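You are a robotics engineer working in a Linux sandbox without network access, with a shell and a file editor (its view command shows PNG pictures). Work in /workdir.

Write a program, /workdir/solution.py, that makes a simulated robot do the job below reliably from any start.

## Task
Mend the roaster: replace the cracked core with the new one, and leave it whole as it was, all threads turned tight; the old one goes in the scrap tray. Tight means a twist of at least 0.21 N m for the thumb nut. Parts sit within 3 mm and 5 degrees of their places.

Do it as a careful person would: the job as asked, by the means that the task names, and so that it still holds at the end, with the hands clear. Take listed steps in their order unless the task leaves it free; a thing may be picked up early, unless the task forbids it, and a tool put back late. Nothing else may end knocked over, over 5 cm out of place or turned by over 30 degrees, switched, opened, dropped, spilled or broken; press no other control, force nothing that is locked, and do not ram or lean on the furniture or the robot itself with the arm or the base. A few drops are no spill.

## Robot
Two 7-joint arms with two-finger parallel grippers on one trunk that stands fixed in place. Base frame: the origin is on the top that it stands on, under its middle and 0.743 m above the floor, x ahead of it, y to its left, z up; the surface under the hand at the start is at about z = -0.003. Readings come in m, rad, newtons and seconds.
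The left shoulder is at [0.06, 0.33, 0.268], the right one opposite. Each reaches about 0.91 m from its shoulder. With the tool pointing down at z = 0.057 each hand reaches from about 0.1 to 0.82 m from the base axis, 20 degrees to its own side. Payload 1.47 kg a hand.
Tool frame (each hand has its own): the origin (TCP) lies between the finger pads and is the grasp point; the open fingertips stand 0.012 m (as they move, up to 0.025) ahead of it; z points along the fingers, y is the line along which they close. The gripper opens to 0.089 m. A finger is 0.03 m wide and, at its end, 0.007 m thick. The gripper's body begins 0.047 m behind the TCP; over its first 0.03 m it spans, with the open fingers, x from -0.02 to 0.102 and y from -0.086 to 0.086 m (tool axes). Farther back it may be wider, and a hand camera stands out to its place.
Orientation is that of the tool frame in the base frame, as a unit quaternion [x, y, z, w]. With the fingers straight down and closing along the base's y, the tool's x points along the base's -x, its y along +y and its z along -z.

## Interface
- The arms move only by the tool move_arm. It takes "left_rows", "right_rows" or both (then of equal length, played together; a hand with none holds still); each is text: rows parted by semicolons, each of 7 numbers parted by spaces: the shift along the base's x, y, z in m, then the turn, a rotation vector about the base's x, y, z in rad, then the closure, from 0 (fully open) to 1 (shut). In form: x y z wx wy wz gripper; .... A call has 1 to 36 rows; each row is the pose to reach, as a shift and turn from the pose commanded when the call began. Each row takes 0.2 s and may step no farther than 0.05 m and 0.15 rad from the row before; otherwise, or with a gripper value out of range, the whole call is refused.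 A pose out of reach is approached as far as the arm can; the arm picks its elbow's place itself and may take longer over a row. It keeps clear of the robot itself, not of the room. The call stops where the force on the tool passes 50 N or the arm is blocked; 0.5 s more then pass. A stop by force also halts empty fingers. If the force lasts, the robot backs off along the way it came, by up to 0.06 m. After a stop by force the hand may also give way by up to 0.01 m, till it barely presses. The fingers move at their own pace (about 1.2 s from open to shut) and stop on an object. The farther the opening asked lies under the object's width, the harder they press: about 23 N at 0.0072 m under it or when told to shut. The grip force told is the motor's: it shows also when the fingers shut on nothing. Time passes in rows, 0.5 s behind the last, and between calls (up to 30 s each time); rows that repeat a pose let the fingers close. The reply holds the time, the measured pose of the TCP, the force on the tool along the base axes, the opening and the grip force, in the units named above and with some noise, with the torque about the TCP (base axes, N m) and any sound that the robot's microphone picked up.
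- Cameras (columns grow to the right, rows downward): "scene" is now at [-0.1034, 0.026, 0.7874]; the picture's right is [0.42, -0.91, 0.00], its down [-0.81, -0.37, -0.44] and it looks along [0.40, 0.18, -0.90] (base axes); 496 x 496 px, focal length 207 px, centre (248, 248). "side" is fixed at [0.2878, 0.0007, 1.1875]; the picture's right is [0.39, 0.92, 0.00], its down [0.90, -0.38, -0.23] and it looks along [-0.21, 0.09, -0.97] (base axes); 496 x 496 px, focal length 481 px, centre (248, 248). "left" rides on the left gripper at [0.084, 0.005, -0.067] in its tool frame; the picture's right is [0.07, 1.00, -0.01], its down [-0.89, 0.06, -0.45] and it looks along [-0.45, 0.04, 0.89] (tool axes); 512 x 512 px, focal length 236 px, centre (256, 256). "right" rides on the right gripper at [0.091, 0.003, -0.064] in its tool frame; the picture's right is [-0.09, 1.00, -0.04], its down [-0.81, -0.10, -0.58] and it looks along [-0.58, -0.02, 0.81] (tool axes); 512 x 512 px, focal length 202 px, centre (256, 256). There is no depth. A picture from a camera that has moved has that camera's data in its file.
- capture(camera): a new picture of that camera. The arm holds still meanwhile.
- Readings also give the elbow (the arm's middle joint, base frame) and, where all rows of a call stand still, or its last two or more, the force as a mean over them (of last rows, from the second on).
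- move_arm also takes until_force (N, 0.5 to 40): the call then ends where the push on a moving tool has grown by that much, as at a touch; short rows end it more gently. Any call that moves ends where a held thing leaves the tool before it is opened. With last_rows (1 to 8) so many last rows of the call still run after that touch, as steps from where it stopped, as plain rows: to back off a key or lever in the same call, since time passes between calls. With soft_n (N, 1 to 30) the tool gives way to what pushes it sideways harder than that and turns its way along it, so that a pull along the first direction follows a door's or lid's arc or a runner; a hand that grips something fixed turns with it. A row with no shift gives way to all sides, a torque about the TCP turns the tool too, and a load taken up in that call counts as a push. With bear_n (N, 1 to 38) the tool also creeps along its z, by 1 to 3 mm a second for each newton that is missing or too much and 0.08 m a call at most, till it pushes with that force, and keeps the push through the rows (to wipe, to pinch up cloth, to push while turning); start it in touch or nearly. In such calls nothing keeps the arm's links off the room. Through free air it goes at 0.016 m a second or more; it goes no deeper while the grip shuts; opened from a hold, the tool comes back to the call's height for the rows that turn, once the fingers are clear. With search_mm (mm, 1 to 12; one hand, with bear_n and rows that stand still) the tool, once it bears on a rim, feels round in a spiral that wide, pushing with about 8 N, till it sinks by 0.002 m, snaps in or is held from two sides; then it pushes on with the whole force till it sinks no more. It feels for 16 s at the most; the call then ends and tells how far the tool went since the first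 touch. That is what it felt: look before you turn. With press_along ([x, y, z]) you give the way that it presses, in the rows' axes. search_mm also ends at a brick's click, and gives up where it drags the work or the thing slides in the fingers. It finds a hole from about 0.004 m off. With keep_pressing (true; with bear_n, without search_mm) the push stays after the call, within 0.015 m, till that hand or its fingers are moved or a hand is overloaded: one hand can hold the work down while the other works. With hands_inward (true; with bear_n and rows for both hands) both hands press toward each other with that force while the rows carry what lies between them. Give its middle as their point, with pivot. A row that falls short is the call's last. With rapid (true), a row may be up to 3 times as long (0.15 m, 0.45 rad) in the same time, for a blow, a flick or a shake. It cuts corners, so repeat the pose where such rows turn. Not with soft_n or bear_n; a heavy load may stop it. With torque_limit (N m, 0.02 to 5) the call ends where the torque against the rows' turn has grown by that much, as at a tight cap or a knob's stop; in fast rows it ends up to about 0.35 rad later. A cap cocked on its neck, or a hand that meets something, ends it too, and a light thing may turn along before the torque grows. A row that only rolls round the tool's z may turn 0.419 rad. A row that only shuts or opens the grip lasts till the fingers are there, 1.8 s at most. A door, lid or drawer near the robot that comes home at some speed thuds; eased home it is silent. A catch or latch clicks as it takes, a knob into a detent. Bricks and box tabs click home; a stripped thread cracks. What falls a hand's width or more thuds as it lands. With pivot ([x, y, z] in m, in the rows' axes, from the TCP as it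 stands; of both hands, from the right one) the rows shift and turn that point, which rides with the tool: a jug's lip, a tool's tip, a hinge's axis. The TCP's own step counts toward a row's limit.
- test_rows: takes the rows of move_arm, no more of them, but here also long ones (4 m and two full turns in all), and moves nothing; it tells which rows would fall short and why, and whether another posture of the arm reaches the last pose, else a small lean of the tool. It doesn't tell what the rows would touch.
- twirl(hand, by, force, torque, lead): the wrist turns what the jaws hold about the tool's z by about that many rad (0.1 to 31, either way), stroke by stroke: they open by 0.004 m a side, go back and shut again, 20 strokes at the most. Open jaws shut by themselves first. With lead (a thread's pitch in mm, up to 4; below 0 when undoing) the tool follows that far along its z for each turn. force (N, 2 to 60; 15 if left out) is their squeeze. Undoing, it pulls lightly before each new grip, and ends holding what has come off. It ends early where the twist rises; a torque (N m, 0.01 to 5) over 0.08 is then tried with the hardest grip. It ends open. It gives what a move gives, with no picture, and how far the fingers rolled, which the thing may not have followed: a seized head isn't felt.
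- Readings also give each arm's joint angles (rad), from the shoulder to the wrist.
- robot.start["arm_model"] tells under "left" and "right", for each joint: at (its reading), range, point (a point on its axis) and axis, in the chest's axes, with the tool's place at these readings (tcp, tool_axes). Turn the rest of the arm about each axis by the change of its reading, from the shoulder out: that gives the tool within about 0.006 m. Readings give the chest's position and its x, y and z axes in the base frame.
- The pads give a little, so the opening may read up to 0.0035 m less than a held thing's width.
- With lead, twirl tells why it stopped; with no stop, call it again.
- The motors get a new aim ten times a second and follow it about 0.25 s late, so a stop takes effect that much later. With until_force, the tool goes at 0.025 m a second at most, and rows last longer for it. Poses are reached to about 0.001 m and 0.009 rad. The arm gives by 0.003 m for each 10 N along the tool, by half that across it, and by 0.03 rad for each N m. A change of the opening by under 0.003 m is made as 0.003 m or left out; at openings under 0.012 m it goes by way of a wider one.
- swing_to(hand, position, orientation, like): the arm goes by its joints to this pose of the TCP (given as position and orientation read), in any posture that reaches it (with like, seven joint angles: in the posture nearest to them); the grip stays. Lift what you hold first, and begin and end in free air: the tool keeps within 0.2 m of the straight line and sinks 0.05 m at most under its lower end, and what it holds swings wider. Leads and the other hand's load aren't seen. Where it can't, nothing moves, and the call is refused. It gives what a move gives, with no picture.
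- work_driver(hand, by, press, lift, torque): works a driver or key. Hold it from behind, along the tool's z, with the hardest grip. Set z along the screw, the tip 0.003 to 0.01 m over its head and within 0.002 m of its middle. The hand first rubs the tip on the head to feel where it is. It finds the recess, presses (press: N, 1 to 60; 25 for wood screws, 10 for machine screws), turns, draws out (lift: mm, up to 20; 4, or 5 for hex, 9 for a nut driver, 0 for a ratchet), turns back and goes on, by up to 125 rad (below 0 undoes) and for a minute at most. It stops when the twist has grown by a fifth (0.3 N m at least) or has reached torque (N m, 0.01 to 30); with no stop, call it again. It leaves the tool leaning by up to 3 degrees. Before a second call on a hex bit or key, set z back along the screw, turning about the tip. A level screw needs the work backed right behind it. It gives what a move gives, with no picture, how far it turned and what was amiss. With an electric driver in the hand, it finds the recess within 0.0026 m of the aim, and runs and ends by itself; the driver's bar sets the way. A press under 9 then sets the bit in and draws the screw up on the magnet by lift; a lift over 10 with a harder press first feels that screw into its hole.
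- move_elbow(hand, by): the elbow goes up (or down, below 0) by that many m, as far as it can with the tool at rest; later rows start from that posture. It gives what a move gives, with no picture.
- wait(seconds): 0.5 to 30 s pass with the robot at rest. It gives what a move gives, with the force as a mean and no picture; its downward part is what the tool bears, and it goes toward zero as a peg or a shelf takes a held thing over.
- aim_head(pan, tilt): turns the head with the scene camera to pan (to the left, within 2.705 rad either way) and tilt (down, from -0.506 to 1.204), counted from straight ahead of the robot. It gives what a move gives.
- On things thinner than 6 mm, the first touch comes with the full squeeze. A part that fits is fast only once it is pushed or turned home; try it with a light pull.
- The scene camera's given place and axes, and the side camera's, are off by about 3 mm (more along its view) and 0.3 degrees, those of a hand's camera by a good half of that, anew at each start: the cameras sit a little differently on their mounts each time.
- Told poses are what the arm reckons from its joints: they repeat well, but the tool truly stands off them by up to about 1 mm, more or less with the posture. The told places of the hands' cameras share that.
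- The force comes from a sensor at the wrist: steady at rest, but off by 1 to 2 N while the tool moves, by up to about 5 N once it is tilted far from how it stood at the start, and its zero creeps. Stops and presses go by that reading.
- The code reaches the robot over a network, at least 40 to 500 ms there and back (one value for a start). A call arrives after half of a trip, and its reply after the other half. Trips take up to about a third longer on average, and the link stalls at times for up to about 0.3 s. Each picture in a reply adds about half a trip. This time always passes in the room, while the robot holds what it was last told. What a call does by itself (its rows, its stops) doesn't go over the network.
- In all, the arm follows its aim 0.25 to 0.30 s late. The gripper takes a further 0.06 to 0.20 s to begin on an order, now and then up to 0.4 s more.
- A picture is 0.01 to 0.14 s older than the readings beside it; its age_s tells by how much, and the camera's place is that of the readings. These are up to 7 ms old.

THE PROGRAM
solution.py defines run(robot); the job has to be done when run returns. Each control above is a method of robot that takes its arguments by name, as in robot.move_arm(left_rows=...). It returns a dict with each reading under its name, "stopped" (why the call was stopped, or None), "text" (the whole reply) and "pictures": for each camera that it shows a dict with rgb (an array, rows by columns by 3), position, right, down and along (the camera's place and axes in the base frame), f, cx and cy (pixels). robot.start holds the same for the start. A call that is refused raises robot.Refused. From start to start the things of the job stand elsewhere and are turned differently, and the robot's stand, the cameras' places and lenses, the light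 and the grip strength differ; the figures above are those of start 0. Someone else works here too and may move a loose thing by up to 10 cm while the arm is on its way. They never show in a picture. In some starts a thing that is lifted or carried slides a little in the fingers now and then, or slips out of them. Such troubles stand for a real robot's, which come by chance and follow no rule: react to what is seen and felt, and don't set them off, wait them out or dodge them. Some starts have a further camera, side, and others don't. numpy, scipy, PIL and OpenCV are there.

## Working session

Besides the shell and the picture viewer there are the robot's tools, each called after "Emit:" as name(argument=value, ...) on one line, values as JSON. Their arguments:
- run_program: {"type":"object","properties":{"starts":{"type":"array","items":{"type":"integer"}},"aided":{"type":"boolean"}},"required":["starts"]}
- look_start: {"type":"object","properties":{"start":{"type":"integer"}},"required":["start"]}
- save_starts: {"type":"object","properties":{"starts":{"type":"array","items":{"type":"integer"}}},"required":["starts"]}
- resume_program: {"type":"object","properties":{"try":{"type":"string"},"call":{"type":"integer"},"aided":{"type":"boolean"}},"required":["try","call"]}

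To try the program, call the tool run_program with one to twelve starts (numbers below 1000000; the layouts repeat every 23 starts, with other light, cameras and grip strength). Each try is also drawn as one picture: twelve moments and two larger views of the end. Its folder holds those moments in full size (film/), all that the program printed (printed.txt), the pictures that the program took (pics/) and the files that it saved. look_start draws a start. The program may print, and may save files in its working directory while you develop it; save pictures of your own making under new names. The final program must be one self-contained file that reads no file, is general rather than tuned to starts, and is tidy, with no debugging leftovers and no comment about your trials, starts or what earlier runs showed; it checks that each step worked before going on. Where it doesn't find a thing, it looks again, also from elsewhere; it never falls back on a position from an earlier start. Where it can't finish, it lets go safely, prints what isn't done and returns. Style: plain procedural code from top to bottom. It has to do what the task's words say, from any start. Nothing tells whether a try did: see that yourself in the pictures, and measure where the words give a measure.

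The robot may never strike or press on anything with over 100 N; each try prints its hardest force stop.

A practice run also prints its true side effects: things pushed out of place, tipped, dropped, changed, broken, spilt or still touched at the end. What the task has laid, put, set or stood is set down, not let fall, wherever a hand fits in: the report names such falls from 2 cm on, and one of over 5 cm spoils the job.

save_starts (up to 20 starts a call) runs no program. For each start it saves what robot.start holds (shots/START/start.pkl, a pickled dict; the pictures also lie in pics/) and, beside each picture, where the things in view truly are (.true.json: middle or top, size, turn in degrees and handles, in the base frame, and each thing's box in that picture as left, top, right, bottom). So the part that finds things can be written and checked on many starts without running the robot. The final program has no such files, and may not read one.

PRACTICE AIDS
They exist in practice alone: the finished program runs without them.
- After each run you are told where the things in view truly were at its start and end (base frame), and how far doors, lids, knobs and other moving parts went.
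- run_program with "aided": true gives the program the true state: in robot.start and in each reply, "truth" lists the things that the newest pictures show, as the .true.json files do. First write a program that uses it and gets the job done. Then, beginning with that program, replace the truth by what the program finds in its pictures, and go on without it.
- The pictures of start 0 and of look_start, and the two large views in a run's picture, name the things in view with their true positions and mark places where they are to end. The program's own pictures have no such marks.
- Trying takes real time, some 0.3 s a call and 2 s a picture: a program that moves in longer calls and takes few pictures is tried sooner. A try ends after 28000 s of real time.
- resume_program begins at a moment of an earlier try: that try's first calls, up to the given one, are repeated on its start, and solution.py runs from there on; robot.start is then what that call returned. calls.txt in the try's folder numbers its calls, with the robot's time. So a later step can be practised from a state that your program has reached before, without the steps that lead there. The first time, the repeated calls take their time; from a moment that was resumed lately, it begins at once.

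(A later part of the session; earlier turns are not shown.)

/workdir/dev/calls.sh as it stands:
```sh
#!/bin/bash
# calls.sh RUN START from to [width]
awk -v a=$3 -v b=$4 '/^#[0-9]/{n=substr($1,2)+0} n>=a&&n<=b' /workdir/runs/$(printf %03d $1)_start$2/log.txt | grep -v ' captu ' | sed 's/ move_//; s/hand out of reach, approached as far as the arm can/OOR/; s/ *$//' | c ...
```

```bash
cd /workdir && dev/calls.sh 56 83 378 400 220 | head -40; ls runs/056_start83 | head -20
```

```text
   fit jacket loose 0.76 d[-0.,-0.1,0.3]
#379 655.7 r [0.2783,0.1294,0.206] y-2.35 F[-0.5,-0.3,0.2] Mz0.01 g0.0888/0
#380 658.5 r [0.2792,0.1295,0.1641] y-2.36 F[-0.3,-0.6,0.2] Mz0.03 g0.0888/0 until=3.0
#381 660.5 r [0.279,0.1295,0.1642] y-2.36 F[-0.4,-0.6,0.3] Mz0.08 g0.0596/28
#382 661.8 r [0.2791,0.1298,0.1691] y-2.35 F[-0.3,-0.4,-4.1] Mz0.02 g0.0596/28  until=9.0
#383 663.4 r [0.2788,0.1297,0.2549] y-2.35 F[-0.6,-0.3,-3.8] Mz0.0 g0.0596/28
  plan right midway room 0.025 lean 0.78 stroke 0.0 [0.28,0.14,-0.003]
#384 668.0 swing l [0.4494,0.1686,0.4619] y-2.96 F[-0.2,-0.3,0.2] Mz-0.01 g0.0888/0 q[1.28,-0.14,-0.79,1.46,-0.1,1.78,-2.48] dq0.07
#385 669.1 swing r [0.2791,0.1305,0.3356] y-2.35 F[-0.3,-0.2,-3.7] Mz0.01 g0.0596/28 q[1.11,-0.2,0.07,2.1,-0.21,0.84,-2.64] dq0.00
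#386 674.6 swing r [0.1479,0.1399,0.2081] y0.00 F[-0.5,0.1,-3.9] Mz0.01 g0.0596/28 q[0.14,0.16,1.3,2.04,-0.17,1.06,1.52] dq0.05
#387 676.4 r [0.1481,0.1406,0.2076] y0.00 F[-0.9,-0.3,-3.4] Mz0.04 g0.0584/25
#388 677.6 r [0.1494,0.1438,0.168] y-0.00 F[-0.5,-0.4,-2.] Mz0.04 g0.0584/25   stopped in row 2 (right hand): the force on the tool passed its limit at 62 N (the readings are from after the stop); the commanded pose is n
== drop failed the right arm was stopped in row 2 (right hand): the force on the tool passed its limit at 62 N (the readings are from after the stop); the commanded pose is now the measured one
== DROP yoke 0
== STEP 10 x x after call 388 t
#389 679.0 r [0.1489,0.1437,0.1679] y0.00 F[-0.3,-0.4,-2.8] Mz0.06 g0.0584/25
Setback: the jacket has left the right hand.
== LOST jacket [0.302,0.143,0.106] []
#390 680.4 r [0.1489,0.1437,0.168] y0.00 F[-0.4,-0.4,-3.2] Mz0.06 g0.0584/25
  plan right loose room 0.020 lean 0.45 stroke 0.0 [0.476,-0.545,-0.002]
#391 682.0 swing l [0.507,0.2518,0.4686] y-2.59 F[0.1,0.1,0.2] Mz-0.01 g0.0888/0 q[1.24,0.09,-1.15,1.29,0.08,1.82,-2.48] dq0.07
#392 684.2 swing r [0.3513,0.0756,0.3158] y-0.30 F[-0.2,-0.4,-3.8] Mz0.02 g0.0584/25 q[0.23,0.09,0.76,1.71,-0.07,1.37,1.3] dq0.01
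#393 687.2 swing r [0.3674,-0.522,0.4851] y-0.62 F[-0.5,-0.3,-3.4] Mz0.02 g0.0584/25 q[-0.31,-0.26,-0.19,1.55,-0.05,1.84,0.12] dq0.04
#394 688.8 swing r [0.4372,-0.5473,0.1768] y-0.09 F[0.8,-0.1,4.5] Mz0.02 g0.0584/25 q[-0.2,0.24,-0.28,1.87,-0.08,1.41,-0.36] dq0.13  stopped (right hand): the force on the tool passed its limit at 133 N (the readings are
Setback: the right arm was stopped (right hand): the force on the tool passed its limit at 133 N (the readings are from after the stop); the commanded pose is now the measured one.
#395 690.1 r [0.4367,-0.5464,0.1768] y-0.10 F[1.2,-0.7,0.3] Mz0.02 g0.0584/26
  plan right loose room 0.020 lean 0.45 stroke 0.0 [0.476,-0.545,-0.002]
#396 691.5 swing r [0.4397,-0.5435,0.1755] y-0.08 F[-0.9,1.7,1.8] Mz0.01 g0.0584/26 q[0.04,0.28,-0.52,1.86,-0.04,1.42,-0.4] dq0.47  stopped (right hand): the force on the tool passed its limit at 71 N (the readings are f
Setback: the right arm was stopped (right hand): the force on the tool passed its limit at 71 N (the readings are from after the stop); the commanded pose is now the measured one.
#397 693.6 r [0.4399,-0.5461,0.1757] y-0.07 F[-0.6,0.,-2.7] Mz0.01 g0.0584/25
  plan right loose room 0.020 lean 0.45 stroke 0.0 [0.476,-0.545,-0.002]
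#398 696.5 swing r [0.5343,-0.5313,0.1241] y-2.56 F[-1.1,0.4,-1.3] Mz-0.02 g0.044/0 q[-0.25,0.21,-0.28,2.18,0.74,0.71,1.47] dq0.58  stopped (right hand): the held thing left the tool; the commanded pose is now the measur
Setback: the right arm was stopped (right hand): the held thing left the tool; the commanded pose is now the measured one.
  plan right loose room 0.020 lean 0.45 stroke 0.0 [0.476,-0.545,-0.002]
#399 698.6 swing r [0.5283,-0.5457,0.1172] y3.13 F[-0.3,-0.8,0.3] Mz0.06 g0.044/0 q[0.43,0.23,-0.87,2.32,0.98,0.41,1.89] dq0.02
   fit yoke loose 0.15 d[0.,0.,0.]
== LOST yoke [0.476,-0.545,-0.002] []
   find yoke False
  plan right None room 0.025
c217.pkl
c219.pkl
c239.pkl
c241.pkl
c243.pkl
c245.pkl
c250.pkl
c252.pkl
c256.pkl
c258.pkl
c261.pkl
c263.pkl
c270.pkl
c281.pkl
c283.pkl
c285.pkl
c287.pkl
c291.pkl
c293.pkl
c300.pkl
```

```bash
cd /workdir && wc -l src/*.py && cat src/60_handling.py
```

```text
   256 src/10_model.py
   379 src/20_motion.py
   122 src/30_pictures.py
   200 src/35_parts.py
   289 src/36_fitting.py
   155 src/40_room.py
   270 src/50_looking.py
   441 src/60_handling.py
   200 src/70_nuts.py
   123 src/80_job.py
  2435 total


# ---------------------------------------------------------------- handling

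FACET = np.pi / 6
# The ways to take a part, best first: the hand's lean, where along the fingertips
# the part is held and, on a thread, the stroke in facets.
NUT_STYLES = [(0.0, 0.0, 10), (0.0, 0.0, 8), (0.0, 0.0, 6), (0.0, 0.0, 4), (0.22, 0.003, 4),
              (0.32, -0.001, 4), (0.3, 0.003, 2), (0.42, 0.001, 2), (0.48, 0.0, 1)]
PLAIN_STYLES = [(0.0, 0.0, 0), (0.25, 0.005, 0), (0.45, 0.009, 0), (0.45, 0.0, 0)]
# The same for a nut that lies close by something.
CORNER_STYLES = [(0.0, -0.01), (0.25, -0.01), (0.0, 0.01), (0.4, -0.007)]
# Where a part is tried round its seat, in units of its play.
FEELING_ROUND = [(0, 0), (1, 0), (-1, 0), (0.5, 0.9), (-0.5, -0.9), (-0.5, 0.9), (0.5, -0.9),
                 (2, 0), (-2, 0)]


def has_fallen_over(name):
    return THINGS[name]["where"] == "loose" and is_round([name]) and tilt_of(name) > 0.55


def nominal_hold(name, lean=0.0, along=0.0, end=0.0):
    """A part's pose in the tool's frame when it is taken with a lean, from one end."""
    kind, tool = kind_of(name), pointing_down(end, lean)
    aside, above = STATE["scale"] * np.array(kind["grip"])
    tips = np.array([along, 0.0, tip_reach(STATE["scale"] * kind["width"])])
    spot = UP * (above + (0.013 - along) * np.sin(lean)) - aside * heading(end)
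    return tips - spot @ tool, tool.T


def rescue_hold(name, lean, turn=0.0, along=0.0):
    """The same for a part that lies anyhow, with the hand's lean counted from the vertical."""
    above, width, depth = STATE["scale"] * np.array(fallen_kind_of(name)["rescue"])
    place, axes = pose_of(name)
    tool = pointing_down(bearing(axes[:, 1]) + np.pi / 2 + turn, lean)
    spot = place + (0.65 if along else 1.0) * above * axes[:, 2]
    dip = 0.012 * abs(np.sin(lean)) - along * np.sin(lean)
    depth = min(depth, (spot[2] - bottom_of(name) - 0.002 - dip) / np.cos(lean))
    return [along, 0.0, tip_reach(width) - depth] + (place - spot) @ tool, tool.T @ axes


def styles_for(name, places):
    """The ways to hold a part at some places, best first: for each its holds and its stroke."""
    ends = [0.0] if is_round([name]) and tilt_of(name) < 0.1 else [0.0, np.pi]
    if has_fallen_over(name):
        styles = [([rescue_hold(name, lean)], 0.0) for lean in (0.42, 0.22, 0.0, -0.3)]
    else:
        usual = NUT_STYLES if "nut" in name and "seated" in places else PLAIN_STYLES
        styles = [([nominal_hold(name, lean, along, end) for end in ends], facets * FACET)
                  for lean, along, facets in usual]
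    if "nut" in name and places == ["loose"]:
        styles += [([rescue_hold(name, lean, turn, along) for turn in YAWS[::2]], 0.0)
                   for lean, along in CORNER_STYLES]
    return styles


def jaws_for(name):
    """How wide a part is where it is taken, and how wide the fingers come."""
    kind = fallen_kind_of(name)
    if THINGS[name]["where"] in ARMS:
        width = ARMS[THINGS[name]["where"]]["width"]
    else:
        width = STATE["scale"] * (kind["rescue"][1] if has_fallen_over(name) else kind["width"])
    return width, kind["opening"] if width < kind["opening"] else FULL_GAP


def hold_of(name):
    return THINGS[name]["place"], THINGS[name]["axes"]


def hold_on_edge(name, lean):
    """A hold that stands a slanting part on its lowest point, with the hand at a lean."""
    (place, axes), tool = hold_of(name), pointing_down(0.0, lean)
    hull = place + STATE["scale"] * hull_of(name) @ axes.T
    return hull[(hull @ tool[2]).argmin()], tool.T


def hand_pose(hold, place, axes):
    """The tool's pose that has a held part at a place."""
    tool = axes @ hold[1].T
    return place - tool @ hold[0], tool


def parking_scores(name, hands, taken):
    """How well each cell suits a part: bare, clear of some blocks and within reach of the hands.

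    Between both hands it is to have room for a hand from any side.
    """
    berth = max(kind_of(name)["berth"], 0.11 * (len(hands) > 1))
    room = np.minimum(depth_in(STATE["bare"]) + 0.015, STATE["clutter"])
    room = np.minimum(room, block_distances(grid_at(-0.4), taken).min(2))
    score = np.minimum(room - berth, 0.0) * 3 + np.minimum(room - berth, 0.03)
    score -= 0.1 * np.abs(apart(GRID.T, pose_of("base")[0]).T - 0.15 - berth)
    score -= 0.5 * np.maximum(0.16 - depth_in(inside(SHAPES["table"], -0.3)), 0)
    for hand in ARMS:
        reach = apart(GRID.T, ARMS[hand]["shoulder"]).T
        score -= np.maximum(0.18 - reach, 0) + (hand in hands) * np.maximum(np.abs(reach - 0.43) - 0.18, 0)
    return np.where(room < 0.6 * kind_of(name)["berth"], -np.inf, score)


def parking_spots(name, hands):
    """Some places for a part, each with its drawback; they leave room for the larger parts still to come."""
    taken, seated = obstacles(("table", name)), parts_that_are("seated")
    for later in ("jacket", "yoke"):
        if later in seated and "new core" not in seated and kind_of(later)["berth"] > kind_of(name)["berth"]:
            score = np.max([parking_scores(later, [hand], taken) for hand in ARMS], axis=0)
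            taken.append(block(GRID.reshape(-1, 2)[score.argmax()], 0.0, 0.065))
    score, spots = parking_scores(name, hands, taken), []
    while len(spots) < 8 and score.max() > -np.inf:
        cell = np.unravel_index(score.argmax(), score.shape)
        spots.append((at_height(GRID[cell], STATE["table"]), -0.3 * score[cell]))
        score[apart(GRID.T, GRID[cell]).T < 0.07] = -np.inf
    return spots


def tray_spots():
    """The middle of the tray and places toward its sides, each with its drawback."""
    _, _, yaw, *half_size = SHAPES["tray"][0][:5]
    spare = np.clip(np.subtract(half_size, TRAY_MARGIN), 0.0, 0.035)
    shifts = [about(UP * yaw) @ [*spare * [x, y], 0.0] for x in (0, 1, -1) for y in (0, 1, -1)]
    return [(STATE["tray"] + shift, 0.5 * np.linalg.norm(shift)) for shift in shifts]


def is_handy(hand, name, spot):
    """Whether a hand could take a part from a place on the table."""
    hold = nominal_hold(name)
    ways = [[hand_pose(hold, spot, axes)] for axes in about(np.outer(YAWS, UP))]
    return bool(best_plan(hand, ways, hand_balls(hand, kind_of(name)["opening"]), ["table", name], tries=100))


def choices_at(hand, name, where):
    """The poses open to a part at a place, with their drawbacks; and what the fingers may touch."""
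    turns = about(np.outer(YAWS, UP))
    if where == "seated":
        spots, skip = [(seat_of(name), 0.0)], parts_that_are("seated")
        if name == "yoke":
            turns = [pose_of(name if name in skip else "base")[1]]
        elif "nut" in name:
            turns = about(np.outer(np.linspace(-np.pi, np.pi, 48, endpoint=False), UP))
        elif "core" in name:
            clear_of_rods = np.add.outer([0, np.pi], [-0.8, -0.5, -0.25, 0.25, 0.5, 0.8])
            turns = about(np.outer(clear_of_rods, UP)) @ pose_of("base")[1]
    elif where == "loose":
        spots, skip = [(pose_of(name)[0], 0.0)], ["table", name]
        skip += [b for b in obstacles() if b[-1] < bottom_of(name) + 0.004
                 or block_distances(middle_of(name), [b]) < 0]
        if tilt_of(name) > 3.0:
            turns = turns @ pose_of(name)[1]
        elif not is_round([name]) or tilt_of(name) > 0.1:
            turns = [pose_of(name)[1]]
    elif where == "tray":
        spots, skip = tray_spots(), ["table", "tray"]
    else:
        spots = parking_spots(name, [hand] if where == "aside" else list(ARMS))
        turns, skip = turns[::2], ["table", name]
        if where == "midway":
            spots = [(spot, cost + 0.05 * (not is_handy(OTHER[hand], name, spot))) for spot, cost in spots]
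    return [(spot, axes, cost) for spot, cost in spots for axes in turns
            if 0.12 < apart(spot, ARMS[hand]["shoulder"]) < 0.8], skip


def plan_at(hand, name, hold, where, stroke=0.0):
    """A plan to take a part where it is, or to put it: seated, in the tray, aside or midway."""
    (choices, skip), rise = choices_at(hand, name, where), 0.09
    if where == "seated":
        rise = max(0.05, on_part("base", UP * 0.205)[2] - seat_of(name)[2])
    stages = [(rise, 0.0), (0.0, 0.0)]
    if stroke and where == "seated":
        stages += [(0.0, stroke * share) for share in (0.25, 0.5, 0.75, 1.0)] + [(rise, stroke)]
    ways = [[hand_pose(hold, spot + UP * height, about(UP * turn) @ axes) for height, turn in stages]
            for spot, axes, _ in choices]
    slanting = ways and ways[0][0][1][2, 2] > -0.85
    if slanting:
        ways = [[(way[0][0], pointing_down(bearing(way[0][1][:, 0])))] + way for way in ways]
    costs = np.array([choice[2] for choice in choices])
    outfit = hand_balls(hand, jaws_for(name)[1])
    if where in ("aside", "midway") and name == "yoke":
        outfit = np.vstack([outfit, load_balls(name, hold)])
    plan = ways and best_plan(hand, ways, outfit, skip, costs, tries=min(400 + 8 * len(ways), 800))
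    if not plan or slanting and plan["room"] < ROOM_ENOUGH / 2:
        return None
    spot, axes, _ = choices[plan["index"]]
    return {**plan, "hold": hold, "spot": spot, "axes": axes, "rise": rise, "stroke": stroke,
            "where": where}


def choose_hold(name, places, senses=(1, -1)):
    """A plan for the first of some places, with a hand and a hold that serve at all of them, or None.

    It is in the first style that has room, or else in the roomiest. The senses
    are those in which a nut turns at these places.
    """
    options = []
    for rank, (holds, stroke) in enumerate(styles_for(name, places)):
        for hand, hold in product(ARMS, holds):
            plans = list(takewhile(bool, (plan_at(hand, name, hold, where, sense * stroke)
                                          for where, sense in zip(places, senses))))
            if len(plans) == len(places):
                ease = min(min(plan["room"], ROOM_ENOUGH) - 0.005 * plan["failures"] for plan in plans)
                merit = ease - 0.0004 * rank + 0.03 * sum(plan["score"] for plan in plans)
                options.append((merit, ease, plans[0]))
        if any(ease >= ROOM_ENOUGH for _, ease, _ in options):
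            break
    return max(options, key=lambda option: option[0])[2] if options else None


def choose_grip(name, goal):
    """A plan to take a part so that it can go to its goal, or else midway between the arms."""
    here, errand = THINGS[name]["where"], goal if tilt_of(name) < 0.1 else "midway"
    for spare in (0.005, 0.015, 0.025):
        trim_clutter(name, spare)
        if tilt_of(name) < 1.7 and (plan := choose_hold(name, [here, errand])):
            return plan, errand
        if plan := choose_hold(name, [here]):
            return plan, "midway"
    if here == "loose":
        lose(name)
    raise Setback(f"no hand can get at the {name}")


def reach_for(name, plan):
    """Put the open fingers round a part; False where it has turned out to be elsewhere."""
    hand, kind, views = plan["hand"], kind_of(name), []
    ARMS[hand]["width"], opening = jaws_for(name)
    if abs(ARMS[hand]["gap"] - opening) > 0.003:
        move(hand, gap=opening)
    if not travel(plan):
        raise Setback(f"the {hand} arm finds no clear route to the {name}")
    over = STATE["scale"] * (kind["solids"][-1][-1] - kind["grip"][1]) + 0.014
    over += 0.025 * has_fallen_over(name)
    for _ in range(2):
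        views.append(look(hand))
        if not recheck_part(name, views):
            return False
        place, axes = pose_of(name)
        if is_round([name]):
            axes = about(np.cross(plan["axes"][:, 2], axes[:, 2])) @ plan["axes"]
            set_pose(name, place, axes)
        if np.linalg.norm(turn_between(plan["axes"], axes)) > 0.2:
            return False
        move(hand, *hand_pose(plan["hold"], place + UP * over, axes))
    depth = hand_pose(plan["hold"], place, axes)[0][2]
    if lower(hand, ARMS[hand]["position"][2] - depth, 0.004):
        if ARMS[hand]["position"][2] > depth + 0.004:
            raise Setback(f"the fingers met something above the {name}")
        rise(hand, 0.001)
    return True


def close_on(name, hand):
    arm = ARMS[hand]
    arm["idle force"], arm["idle moment"] = arm["force"], arm["moment"]
    move(hand, gap=0.0)
    if "nut" in name and has_fallen_over(name):
        arm["width"] = np.clip(arm["gap"], 0.014, arm["width"])
    if not grips(hand):
        raise Setback(f"the fingers did not close on the {name}")


def pick(name, goal):
    """Take a part up, if it is still where it was seen, and note where the hand can bring it."""
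    plan, errand = choose_grip(name, goal)
    hand = plan["hand"]
    if not reach_for(name, plan):
        return
    close_on(name, hand)
    gently = kind_of(name)["entry"] + 0.004 if plan["where"] == "seated" else 0.006
    if plan["where"] == "seated" and plan["stroke"]:
        unscrew(name, plan)
    set_pose(name, *pose_of(name), hand)
    THINGS[name]["place"][1] = 0.0
    ARMS[hand].update(errand=errand, stroke=-plan["stroke"], hold=plan["hold"])
    start = ARMS[hand]["aim"]
    if rise(hand, gently, 0.003, until_force=9.0)["stopped"]:
        move(hand, start, step=0.003, until_force=12.0)
        let_go(name, plan["where"])
        raise Setback(f"the {name} is caught")
    rise(hand, plan["rise"] - gently)


def let_go(name, where):
    hand, opening = THINGS[name]["where"], jaws_for(name)[1]
    set_pose(name, *pose_of(name), where)
    move(hand, gap=opening)
    rise(hand, 0.05 if "nut" in name and where == "seated" else 0.065)


def set_down(name, plan):
    """Stand a held part on the table or in the tray; True where it is then seen there."""
    hand, spot = plan["hand"], plan["spot"]
    view = look(hand)
    if not recheck_neighbours(spot, view):
        return False
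    if plan["where"] == "tray":
        if not spot_tray(view):
            seek("scrap tray", lambda views: any(map(spot_tray, views)), nearness(spot))
            return False
        if apart(STATE["tray"], spot) > 0.02 and not on_map(inside(SHAPES["tray"], -0.006 - TRAY_MARGIN), spot[None]):
            return False
    known = recheck_hold(name, view)
    hold = plan["hold"] if "on edge" in plan else hold_of(name)
    if np.linalg.norm(turn_between(hold[1], plan["hold"][1])) > 0.1:
        return False
    position, tool = hand_pose(hold, spot, plan["axes"])
    move(hand, at_height(position, ARMS[hand]["aim"][2]), tool)
    touched = (lower(hand, ARMS[hand]["position"][2] - position[2] - 0.005, 0.005)
               or lower(hand, 0.012 if known else 0.04))
    if not touched or ARMS[hand]["position"][2] > position[2] + 0.02:
        STATE["bare"] &= apart(GRID.T, spot).T > 0.04
        raise Setback(f"the {name} did not come down where it should")
    set_pose(name, at_height(pose_of(name)[0], spot[2]), plan["axes"])
    let_go(name, "loose")
    if len(plan["way"]) > 2:
        move(hand, *plan["way"][0])
    if len(plan["way"]) > 2 or "on edge" in plan:
        lose(name)
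        return False
    return recheck_part(name, [look(hand)])


def insert(name, plan):
    """Line a held part up with its seat and lower it in, feeling round where it rests on a rim.

    A nut is first stood off-centre on its rod, to feel how high the rod ends.
    """
    hand, kind = plan["hand"], kind_of(name)
    views, entry, proud = [], STATE["scale"] * kind["entry"], 0.003

    def line_up(offset=0.0):
        place = at_height(seat_of(name) + offset, pose_of(name)[0][2])
        axes = plan["axes"] if is_round([name]) else pose_of("base")[1]
        move(hand, *hand_pose(hold_of(name), place, axes))

    def check_hold():
        views.append(look(hand))
        if not (recheck_hold(name, views[-1]) and holds_well(name)):
            raise Setback(f"the {name} has slid in the fingers")

    for next_height in (entry + 0.022, entry + 0.004):
        check_hold()
        if not recheck_roaster(views):
            withdraw(hand)
            return False
        support = [PARTS[name][2]]
        fit(support, views, level_spread(support, 0.0007, 0.01), least=0.6)
        line_up()
        if lower(hand, height_of(name) - next_height, 0.005):
            raise Setback(f"the {name} met something above its seat")
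    if "nut" in name:
        line_up(0.004 * ARMS[hand]["tool"][:, 1])
        if not lower(hand, 0.008):
            raise Setback(f"the {name} does not meet its rod")
        sight = pose_of(name)[0] - views[-1]["position"]
        shift_model(seated_but(name), sight / sight[2] * (height_of(name) - entry))
        rise(hand, 0.002)
        proud = entry - 0.0022
    for x, y in FEELING_ROUND:
        line_up(plan["axes"] @ [x, y, 0] * kind["play"])
        touched = lower(hand, height_of(name) + 0.004)
        if touched and height_of(name) >= proud and "nut" not in name:
            check_hold()
        if touched and height_of(name) < proud:
            return True
        rise(hand, 0.003)
    raise Setback(f"the {name} does not go into its seat")


def holds_well(name):
    """Whether a part still sits in the fingers much as it was taken."""
    (place, axes), taken = hold_of(name), ARMS[THINGS[name]["where"]]["hold"]
    if "nut" in name and abs(place[0] - taken[0][0]) > 0.0015:
        return False
    return np.linalg.norm(turn_between(axes, taken[1])) < 0.1


def sits_right(name, views, proud=0.0):
    """Whether pictures show a part in its seat, or so much above it."""
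    fit_roaster(seated_but(name), views)
    if fit([name], views, level_spread([name], 0.0015, 0.01, 0.002)) < least_share(name):
        lose(name)
        return False
    miss = pose_of(name)[0] - seat_of(name)
    return np.linalg.norm(miss - UP * np.clip(miss[2], 0.0, proud)) < 0.003


def refit(name, plan):
    """Put a held part in its seat, and see that it is there."""
    hand = plan["hand"]
    if not insert(name, plan):
        return False
    place, axes = pose_of(name)
    set_pose(name, place, about(UP * bearing(axes[:, 0])))
    if plan["stroke"]:
        run_down(name, plan)
        set_pose(name, *pose_of(name), hand)
    let_go(name, "seated")
    if not sits_right(name, [look(hand)], 0.003 if plan["stroke"] else 0.0):
        raise Setback(f"the {name} does not sit right")
    return True


def deliver(name, goal):
    """Take a held part where its hand can bring it; True where it is then at its goal."""
    hand = THINGS[name]["where"]
    arm = ARMS[hand]
    plan = (plan_at(hand, name, hold_of(name), arm["errand"], arm["stroke"])
            or plan_at(hand, name, hold_of(name), "midway"))
    axis = hold_of(name)[1][:, 2]
    for lean in sorted((-1.05, -0.9, -0.75, 0.0),
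                       key=lambda lean: 0.1 * abs(lean) - pointing_down(0.0, lean)[2] @ axis):
        if plan is None:
            plan = plan_at(hand, name, hold_on_edge(name, lean), "midway")
            plan = plan and {**plan, "on edge": True}
    if plan is None:
        raise Setback(f"there is no place to put the {name}")
    if not travel(plan):
        raise Setback(f"the {hand} arm finds no clear route with the {name}")
    done = refit(name, plan) if plan["where"] == "seated" else set_down(name, plan)
    return done and goal in (plan["where"], "aside")


def withdraw(hand):
    """Bring a hand up clear of everything, open unless it carries a part."""
    arm, turn = ARMS[hand], 0.0
    for attempt in range(8):
        for name in parts_that_are(hand):
            if not grips(hand):
                lose(name)
        try:
            if not parts_that_are(hand) and arm["closure"] > 0.9:
                move(hand, gap=arm["gap"] + 0.014)
            centres, radii = arm_balls(hand)
            if (block_distances(centres[0], obstacles(["walls"])).min(1) - radii)[BODY:].min() > 0.015:
                return
            if turn:
                move(hand, tool=about(UP * turn) @ arm["aimed tool"], torque_limit=0.2)
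            rise(hand, 0.03, 0.005, until_force=9.0)
            turn = 0.0
        except Setback as setback:
            print(f"While drawing back, {setback}.")
            turn = 0.2 * (-1) ** attempt * ("short" in str(setback))
```

```bash
cd /workdir && cat dev/x_drop.py | head -70; cat /tmp/x0.py | head -20; cat dev/build.sh; ls runs/056_start83 | grep -E 'c3[789]'
```

```text
_RNG = np.random.default_rng(_SEED)
def _drop(name, lean, height):
    PLAIN_STYLES.reverse()
    try: persist(lambda: (pick(name, 'aside') if name in THINGS else advance(name, 'aside')) or THINGS.get(name, {}).get('where') in ARMS)
    finally: PLAIN_STYLES.reverse()
    hand = THINGS[name]['where']; arm = ARMS[hand]
    plan = next(filter(None, (plan_at(hand, name, hold_on_edge(name, l), 'midway') for l in (-lean, -0.5, -0.3, 0.0))))
    travel(plan); move(hand, *plan['way'][-2]); move(hand, plan['way'][-1][0] + UP * height)
    lose(name); move(hand, gap=FULL_GAP); move(hand, *plan['way'][-2]); move(hand, *plan['way'][0])
def _settled(name):
    if name in THINGS and THINGS[name]['where'] == 'loose' and tilt_of(name) < 0.1: return True
    return advance(name, 'aside')
def do_step(k):
    for name, count in _DROPS:
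        for i in range(count):
            print('== DROP', name, i); k += 1; _pk.dump(_state(), open('step%02d.pkl' % k, 'wb')); print(f"== STEP {k} x x after call {_N[0]} t")
            try: _drop(name, _RNG.uniform(0.6, 0.9), _RNG.uniform(0.01, 0.03) + 0.04 * (name in ('lid', 'yoke', 'first nut')))
            except (Setback, KeyError) as e: print('== drop failed', e); break
            ok = persist(_settled, name); print('== RECOVERED', ok, _err(name), [(t['centre'], t['tilt']) for t in STATE.get('truth', []) if t['name'] == _TN.get(name, name) and 'centre' in t])
            if not ok: break
    raise SystemExit
_SEED, _DROPS = 4, [('new core', 2), ('jacket', 2), ('yoke', 2)]
#!/bin/bash
# build.sh [stop step] [resume dir] [resume step] ; extra code from $EXTRA
cd /workdir
R=None
if [ -n "$2" ]; then N=$(grep "== STEP $3 " runs/$2/log.txt | sed 's/.*after call \([0-9]*\).*/\1/'); R="('/workdir/runs/$2', $3, $N)"; echo resume call $N; fi
( cat src/*.py dev/trace.py $EXTRA; echo "_STOP, _RESUME = ${1:-99}, $R" ) > solution.py
python3 -m pyflakes solution.py 2>/dev/null | grep -v redefinition; python3 -m py_compile solution.py
c371.pkl
c376.pkl
c378.pkl
```

```bash
cd /workdir && cat src/20_motion.py
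```

```text
# ------------------------------------------------------------------ motion

class Setback(Exception):
    """A step did not work out."""


def take_in(reply):
    """Keep the readings of a reply."""
    for hand, arm in ARMS.items():
        if hand + "_position" in reply:
            arm.update(position=np.array(reply[hand + "_position"]),
                       tool=Rotation.from_quat(reply[hand + "_orientation"]).as_matrix(),
                       joints=np.array(reply[hand + "_joint angles"]),
                       gap=reply[hand + "_finger_gap"], squeeze=reply[hand + "_grip_force"],
                       force=np.array(reply.get(hand + "_mean force", reply[hand + "_wrist_force"])),
                       moment=np.array(reply[hand + "_moment"]))
    return reply


def call(control, **arguments):
    try:
        return take_in(getattr(STATE["robot"], control)(**arguments))
    except STATE["robot"].Refused as refusal:
        raise Setback(f"{control} was refused: {refusal}") from None


def grips(hand):
    """Whether the opening and the squeeze are those of a hold on what the hand went for."""
    arm = ARMS[hand]
    return arm["squeeze"] > 8 and abs(arm["gap"] - arm["width"]) < 0.006


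def checked(hand, reply):
    """A reply, provided that it tells of no stop but one asked for and of no lost load."""
    if reply["stopped"] and "asked" not in reply["stopped"]:
        raise Setback(f"the {hand} arm was {reply['stopped']}")
    for name in parts_that_are(hand):
        if not grips(hand):
            raise Setback(f"the {name} has left the {hand} hand")
    return reply


def note_aim(hand, position, tool):
    """Keep the pose that rows start from: the one last asked for, unless the arm did not get there."""
    arm = ARMS[hand]
    there = (np.linalg.norm(position - arm["position"]) < 0.004
             and np.linalg.norm(turn_between(tool, arm["tool"])) < 0.025)
    arm["aim"], arm["aimed tool"] = (position, tool) if there else (arm["position"], arm["tool"])
    return there


def closure_for(gap):
    return float(np.clip(1 - gap / FULL_GAP, 0, 1))


def play(hand, rows, **options):
    """Run rows of shift, turn and closure with one hand."""
    arm, last = ARMS[hand], np.array(rows[-1])
    text = "; ".join(" ".join(f"{value:.5f}" for value in row) for row in rows)
    reply = call("move_arm", **{hand + "_rows": text}, **options)
    arm["closure"], shift = last[6], last[:3]
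    if not reply["stopped"]:
        there = note_aim(hand, arm["aim"] + shift, about(last[3:6]) @ arm["aimed tool"])
        if not there and "out of reach" in reply["text"]:
            raise Setback(f"the {hand} arm falls short")
    elif "row's line" in reply["stopped"]:
        done = (arm["position"] - arm["aim"]) @ shift / (shift @ shift + 1e-12)
        note_aim(hand, arm["aim"] + done * shift, arm["aimed tool"])
    else:
        note_aim(hand, arm["position"], arm["tool"])
    return checked(hand, reply)


def move(hand, position=None, tool=None, gap=None, step=0.04, rest=0, **options):
    """Go straight to a pose; rest is the number of still rows at the end."""
    arm = ARMS[hand]
    shift = np.zeros(3) if position is None else position - arm["aim"]
    turn = np.zeros(3) if tool is None else turn_between(arm["aimed tool"], tool)
    closure = arm["closure"] if gap is None else closure_for(gap)
    count = max(np.linalg.norm(shift) / step, np.linalg.norm(turn) / 0.14)
    count = int(np.clip(np.ceil(count), 1, 36 - rest))
    shares = np.r_[np.arange(1, count + 1) / count, np.ones(rest)]
    return play(hand, [[*(shift * s), *(turn * s), closure] for s in shares], **options)


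def rise(hand, distance, step=0.02, **options):
    return move(hand, ARMS[hand]["aim"] + UP * distance, step=step, **options)


def lower(hand, distance, step=0.0015):
    """Go down by a distance at most; True where something is felt, twice over, on the way."""
    bottom = ARMS[hand]["position"][2] - distance
    for _ in range(3):
        height = ARMS[hand]["aim"][2]
        if not rise(hand, bottom - height, step, until_force=3.0)["stopped"]:
            return False
        if ARMS[hand]["position"][2] > height - 0.001:
            break
    return True


def seed_postures(hand, positions, tools):
    """For each pose, a random posture that nearly reaches it."""
    pool = random_postures(hand, 6000)
    axes, origins = chain(hand, pool)
    have, want = origins[:, 8] - ARMS[hand]["shoulder"], positions - ARMS[hand]["shoulder"]
    misfit = cdist(np.c_[np.hypot(*want.T[:2]), want[:, 2]], np.c_[np.hypot(*have.T[:2]), have[:, 2]])
    nearest = np.argpartition(misfit, 60, axis=1)
    pick = nearest[np.arange(len(want)), STATE["dice"].integers(60, size=len(want))]
    swivel = bearing(want.T) - bearing(have[pick].T)
    roll = bearing(tools[:, :, 0].T) - bearing(axes[pick, 8, :, 0].T) - swivel
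    seeds = pool[pick]
    seeds[:, 0] = wrapped(seeds[:, 0] - SIDE[hand] * swivel)
    seeds[:, 6] = wrapped(seeds[:, 6] + SIDE[hand] * roll)
    return seeds


def follow(hand, joints, positions, tools):
    """The postures that rows pass through, from each start along its list of poses."""
    sweep, worst = [], 0.0
    for k in range(positions.shape[1]):
        before = max(k - 1, 0)
        shift = positions[:, k] - positions[:, before]
        turn = turn_between(tools[:, before], tools[:, k])
        count = int(max(np.abs(shift).max() / 0.045, np.abs(turn).max() / 0.35)) + 1
        for share in np.arange(1, count + 1) / count:
            joints, miss = solve_joints(hand, joints, positions[:, before] + share * shift,
                                        about(share * turn) @ tools[:, before], 3 if k else 7)
            sweep.append(joints)
            worst = np.maximum(worst, miss)
    return np.stack(sweep, 1), worst < 0.002


def joint_distance(first, second):
    return np.linalg.norm(np.subtract(second, first) * JOINT_WEIGHTS, axis=-1)


def try_postures(hand, seeds, ways, outfit, skip):
    """For each posture and its way, the postures that it leads through and the least room on them."""
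    positions, tools = (np.array([[pose[k] for pose in way] for way in ways]) for k in (0, 1))
    sweeps, reached = follow(hand, seeds, positions, tools)
    room = np.where(reached & is_easy(sweeps[:, 0]), AMPLE_ROOM, -1.0)
    for k in range(sweeps.shape[1]):
        hopeful = np.flatnonzero(room > -0.01)
        if len(hopeful):
            room[hopeful] = np.minimum(room[hopeful], slack(hand, sweeps[hopeful, k], outfit, skip, alone=True))
    return sweeps, room


def best_plan(hand, ways, outfit, skip=(), costs=0.0, tries=400):
    """The best of several ways (lists of poses), with a posture that keeps it clear.

    Gives None where none is clear.
    """
    index = np.resize(np.arange(len(ways)), tries)
    seeds = seed_postures(hand, *map(np.array, zip(*(ways[i][0] for i in index))))
    seeds[:len(ways)] = ARMS[hand]["joints"]
    sweeps, room = try_postures(hand, seeds, [ways[i] for i in index], outfit, skip)
    if -0.01 < room.max() < 0.012:
        leaders = np.resize(np.argsort(-room)[:min(20, np.sum(room > -0.01))], 200)
        index, seeds = index[leaders], sweeps[leaders, 0]
        seeds[20:] += STATE["dice"].normal(size=(180, 7)) * 0.3
        sweeps, room = try_postures(hand, seeds, [ways[i] for i in index], outfit, skip)
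    journey = joint_distance(ARMS[hand]["joints"], sweeps[:, 0])
    writhing = np.abs(np.diff(sweeps[:, :, :6], axis=1)).max(2, initial=0.0).sum(1)
    twisting = (sweeps[:, 0, [2, 4]] ** 2).sum(1) + 2 * (np.abs(sweeps[:, 0, 1]) < 0.07)
    failures = (joint_distance(np.reshape(ARMS[hand]["dead ends"], (-1, 1, 7)), sweeps[:, 0]) < 0.8).sum(0)
    score = (room - 0.003 * journey - 0.002 * writhing - 0.001 * twisting - 0.02 * failures
             - np.maximum(ROOM_ENOUGH - room, 0.0) * 2 - np.broadcast_to(costs, len(ways))[index])
    best = np.where(room > 0, score, -np.inf).argmax()
    if room[best] <= 0:
        return None
    return {"hand": hand, "index": index[best], "way": ways[index[best]], "sweep": sweeps[best],
            "room": room[best], "score": score[best], "failures": failures[best],
            "outfit": outfit, "skip": skip}


def path_through(stops):
    """Postures close together along the swings from each stop to the next."""
    return np.vstack([np.linspace(first, second, int(joint_distance(first, second) / 0.035) + 3)
                      for first, second in zip(stops, stops[1:])])


def is_gentle(hand, first, second):
    """Whether a swing keeps the tool near its straight line, and a load upright."""
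    axes, origins = chain(hand, np.linspace(first, second, 9))
    tcp, lean = origins[:, 8], np.arccos(np.clip(-axes[:, 8, 2, 2], -1, 1))
    return (tcp[:, 2].min() > min(tcp[0, 2], tcp[-1, 2]) - 0.035
            and cdist(tcp, np.linspace(tcp[0], tcp[-1], 12)).min(1).max() < 0.15
            and lean.max() < max(lean[0], lean[-1]) + (0.15 if parts_that_are(hand) else 0.4))


def legs(hand, first, second):
    """The stops of the fewest gentle swings from one posture to another, or None."""
    for count in range(1, 5):
        stops = np.linspace(first, second, count + 1)
        stops[1:-1] = levelled(hand, stops[1:-1])
        if is_easy(stops[1:-1]).all() and all(is_gentle(hand, *ends) for ends in zip(stops, stops[1:])):
            return stops
    return None


def swing_is_clear(hand, first, second, outfit, alone):
    """Whether the way from one posture to another keeps its distance from everything."""
    stops = legs(hand, first, second)
    if stops is None:
        return False
    path = path_through(stops)
    steps = np.arange(len(path))
    for some in (np.r_[steps[::5], -1], steps):
        room = slack(hand, path[some], outfit, alone=alone)
        eased = np.minimum(room[0] + 0.002 * steps, room[-1] + 0.002 * steps[::-1]) - 0.004
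        wanted = np.clip(min(room[0], room[-1]) - 0.002, 0.008, SWING_MARGIN)
        if (room < np.minimum(eased, wanted)[some]).any():
            return False
    return True


def grow(hand, tree, target, allowed):
    """Add a step toward a posture to a tree of routes; gives the new route, if any."""
    route = tree[joint_distance([route[-1] for route in tree], target).argmin()]
    distance = joint_distance(route[-1], target)
    if distance > 0.7:
        target = levelled(hand, [route[-1] + (target - route[-1]) * 0.55 / distance])[0]
    if allowed(route[-1], target):
        tree.append(route + [target])
        return tree[-1]
    return None


def find_route(hand, goal, alone, patience=1200):
    """The stops on the way to a posture: by way of lifts, or else by two random trees that meet."""
    outfit, dice, ends = outfit_of(hand), STATE["dice"], np.array([ARMS[hand]["joints"], goal])
    least = np.clip(slack(hand, ends, outfit, alone=alone).min(), 0.008, SWING_MARGIN)

    def clear(first, second):
        return swing_is_clear(hand, first, second, outfit, alone)

    def allowed(first, second):
        return (is_easy(second) and slack(hand, second, outfit, alone=alone)[0] >= least
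                and clear(first, second))

    axes, origins = chain(hand, ends)
    lifts = np.outer([0.04, 0.08, 0.13, 0.19, 0.26], UP)
    trees = [[[end]] + [[end, up] for up in solve_joints(hand, [end] * 5, tcp + lifts, tool, 6)[0]
                        if allowed(end, up)]
             for end, tcp, tool in zip(ends, origins[:, 8], axes[:, 8])]
    pairs = sorted(((out, back[::-1]) for out in trees[0] for back in trees[1]),
                   key=lambda pair: route_length(pair[0] + pair[1]))
    routes = next(([out + home] for out, home in pairs if clear(out[-1], home[0])), [])
    for turn in range(0 if routes else patience):
        own, other = trees[turn % 2], trees[1 - turn % 2]
        target = own[dice.integers(len(own))][-1] + dice.uniform(0.15, 0.9) * dice.normal(size=7)
        out = back = grow(hand, own, levelled(hand, [target])[0], allowed)
        for _ in range(12):
            back = back and grow(hand, other, out[-1], allowed)
            if back and back[-1] is out[-1]:
                routes.append(shortened((out + back[-2::-1])[::1 - 2 * (turn % 2)], clear))
                break
        if routes and len(routes) + turn / 100 > 6:
            break
    if not routes:
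        return None
    best = min(routes, key=route_length)
    return [ends[0]] + [stop for pair in zip(best, best[1:]) for stop in legs(hand, *pair)[1:]]


def shortened(stops, clear):
    """A route without the stops that can be passed by."""
    route, here = [stops[0]], 0
    while here < len(stops) - 1:
        here = next(k for k in range(len(stops) - 1, here, -1)
                    if k == here + 1 or clear(stops[here], stops[k]))
        route.append(stops[here])
    return route


def route_length(stops):
    return (0.3 + joint_distance(stops[:-1], stops[1:])).sum()


def swing(hand, first, second):
    """Swing from one posture to another, but go by rows where the robot finds that too near to itself."""
    axes, origins = chain(hand, second)
    position, tool = origins[0, 8], axes[0, 8]
    try:
        reply = call("swing_to", hand=hand, position=position.round(5).tolist(), like=second.round(4).tolist(),
                     orientation=Rotation.from_matrix(tool).as_quat().round(6).tolist())
    except Setback:
        if joint_distance(first, second) < 0.15:
            move(hand, position, tool, step=0.02)
        else:
            swing(hand, first, (first + second) / 2)
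            swing(hand, (first + second) / 2, second)
    else:
        note_aim(hand, position, tool)
        checked(hand, reply)


def swing_along(hand, stops):
    """Swing through some postures; False where the arm strays from them."""
    for joints in stops:
        swing(hand, ARMS[hand]["joints"], joints)
        if np.abs(ARMS[hand]["joints"] - joints).max() > 0.14:
            return False
    return True


def make_way(hand, postures, outfit):
    """Take the other arm out of the space that this one needs; False where it is still in it."""
    other = OTHER[hand]
    centres, radii = arm_balls(hand, postures, outfit)
    needed = (centres[:, UPPER_ARM:].reshape(-1, 3), np.tile(radii[UPPER_ARM:], len(postures)))

    def distances(joints):
        own, own_radii = arm_balls(other, joints)
        return np.concatenate([ball_distances(own[k:k + 40, UPPER_ARM:], own_radii[UPPER_ARM:], *needed)
                               for k in range(0, len(own), 40)])

    now = ARMS[other]["joints"]
    present = distances(now)[0]
    if present > 0.045:
        return True
    near = levelled(other, now + STATE["dice"].normal(size=(400, 7)) * 0.5)
    rests = np.vstack([near[is_easy(near)], random_postures(other, 800)])
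    rests[:, 6] = np.clip(now[6], -2.7, 2.7)
    room = slack(other, rests, outfit_of(other))
    usable = (room > 0.004) & (chain(other, rests)[1][:, 8, 2] > 0.22)
    rests, room = rests[usable], room[usable]
    gaps = distances(np.vstack([rests, now]))[:-1]
    score = (np.minimum(gaps, 0.07) + 0.2 * np.minimum(gaps, 0.15) + np.minimum(room, 0.025)
             - 0.012 * joint_distance(now, rests))
    score[gaps < present + 0.008] = -np.inf
    for patience in (100, 100, 300, 300, 1200):
        if score.max(initial=-np.inf) == -np.inf:
            break
        rest = rests[score.argmax()]
        route = find_route(other, rest, False, patience)
        if route and swing_along(other, route[1:]):
            break
        score -= 0.03 * (joint_distance(rests, rest) < 0.8) * (route is None)
    return distances(ARMS[other]["joints"])[0] >= SELF_MARGIN


def travel(plan):
    """Swing to the beginning of a plan, with the other arm out of the way; False where there is no route."""
    hand, sweep = plan["hand"], plan["sweep"]
    outfit = np.vstack([outfit_of(hand), plan["outfit"]])
    STATE["plan"] = plan
    for _ in range(6):
        route = find_route(hand, sweep[0], alone=True)
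        if route and not make_way(hand, np.vstack([path_through(route)[::4], sweep]), outfit):
            route = make_way(hand, sweep, outfit) and find_route(hand, sweep[0], alone=False)
        if not route:
            break
        if swing_along(hand, route[1:]) or still_clear(plan):
            return True
    give_up_plan()
    return False


def give_up_plan():
    """Note that the latest plan has failed, so that another is chosen next."""
    plan = STATE.pop("plan", None)
    if plan:
        ARMS[plan["hand"]]["dead ends"].append(plan["sweep"][0])


def still_clear(plan):
    """Whether the hand is at a plan's beginning, in a posture that serves as well."""
    hand = plan["hand"]
    positions, tools = (np.array([part]) for part in zip(*plan["way"]))
    if np.linalg.norm(positions[0, 0] - ARMS[hand]["position"]) > 0.005:
        return False
    sweeps, reached = follow(hand, ARMS[hand]["joints"], positions, tools)
    room = slack(hand, sweeps[0], plan["outfit"], plan["skip"]).min()
    return reached[0] and room > plan["room"] / 2
```

```bash
cd /workdir && cat dev/views.py | head -30; python3 dev/views.py 2 56:83:376 56:83:378; ls runs/056_start83 | grep -v pkl; grep -n "#386\|#387\|#388" runs/056_start83/log.txt | cut -c1-600
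```

```text
# views.py COLS run:start:call ...
exec(open('/workdir/dev/common.py').read())
cols=int(sys.argv[1]); ims=[];lab=[]
for a in sys.argv[2:]:
    r,s,n=map(int,a.split(':')); v=revive(r,s,n); im=draw(v,k=2)
    ims.append(cv2.resize(im,(min(1560//cols,780),)*2,interpolation=cv2.INTER_AREA)); lab.append(a)
mont(ims,cols,'/workdir/pics/m.png',lab)
calls.txt
film
film.png
log.txt
pics
printed.txt
solution.py
250:#386 674.6 swing r [0.1479,0.1399,0.2081] y0.00 F[-0.5,0.1,-3.9] Mz0.01 g0.0596/28 q[0.14,0.16,1.3,2.04,-0.17,1.06,1.52] dq0.05    
251:#387 676.4 move_ r [0.1481,0.1406,0.2076] y0.00 F[-0.9,-0.3,-3.4] Mz0.04 g0.0584/25    
252:#388 677.6 move_ r [0.1494,0.1438,0.168] y-0.00 F[-0.5,-0.4,-2.] Mz0.04 g0.0584/25   stopped in row 2 (right hand): the force on the tool passed its limit at 62 N (the readings are from after the stop); the commanded pose is now the measured one 
```

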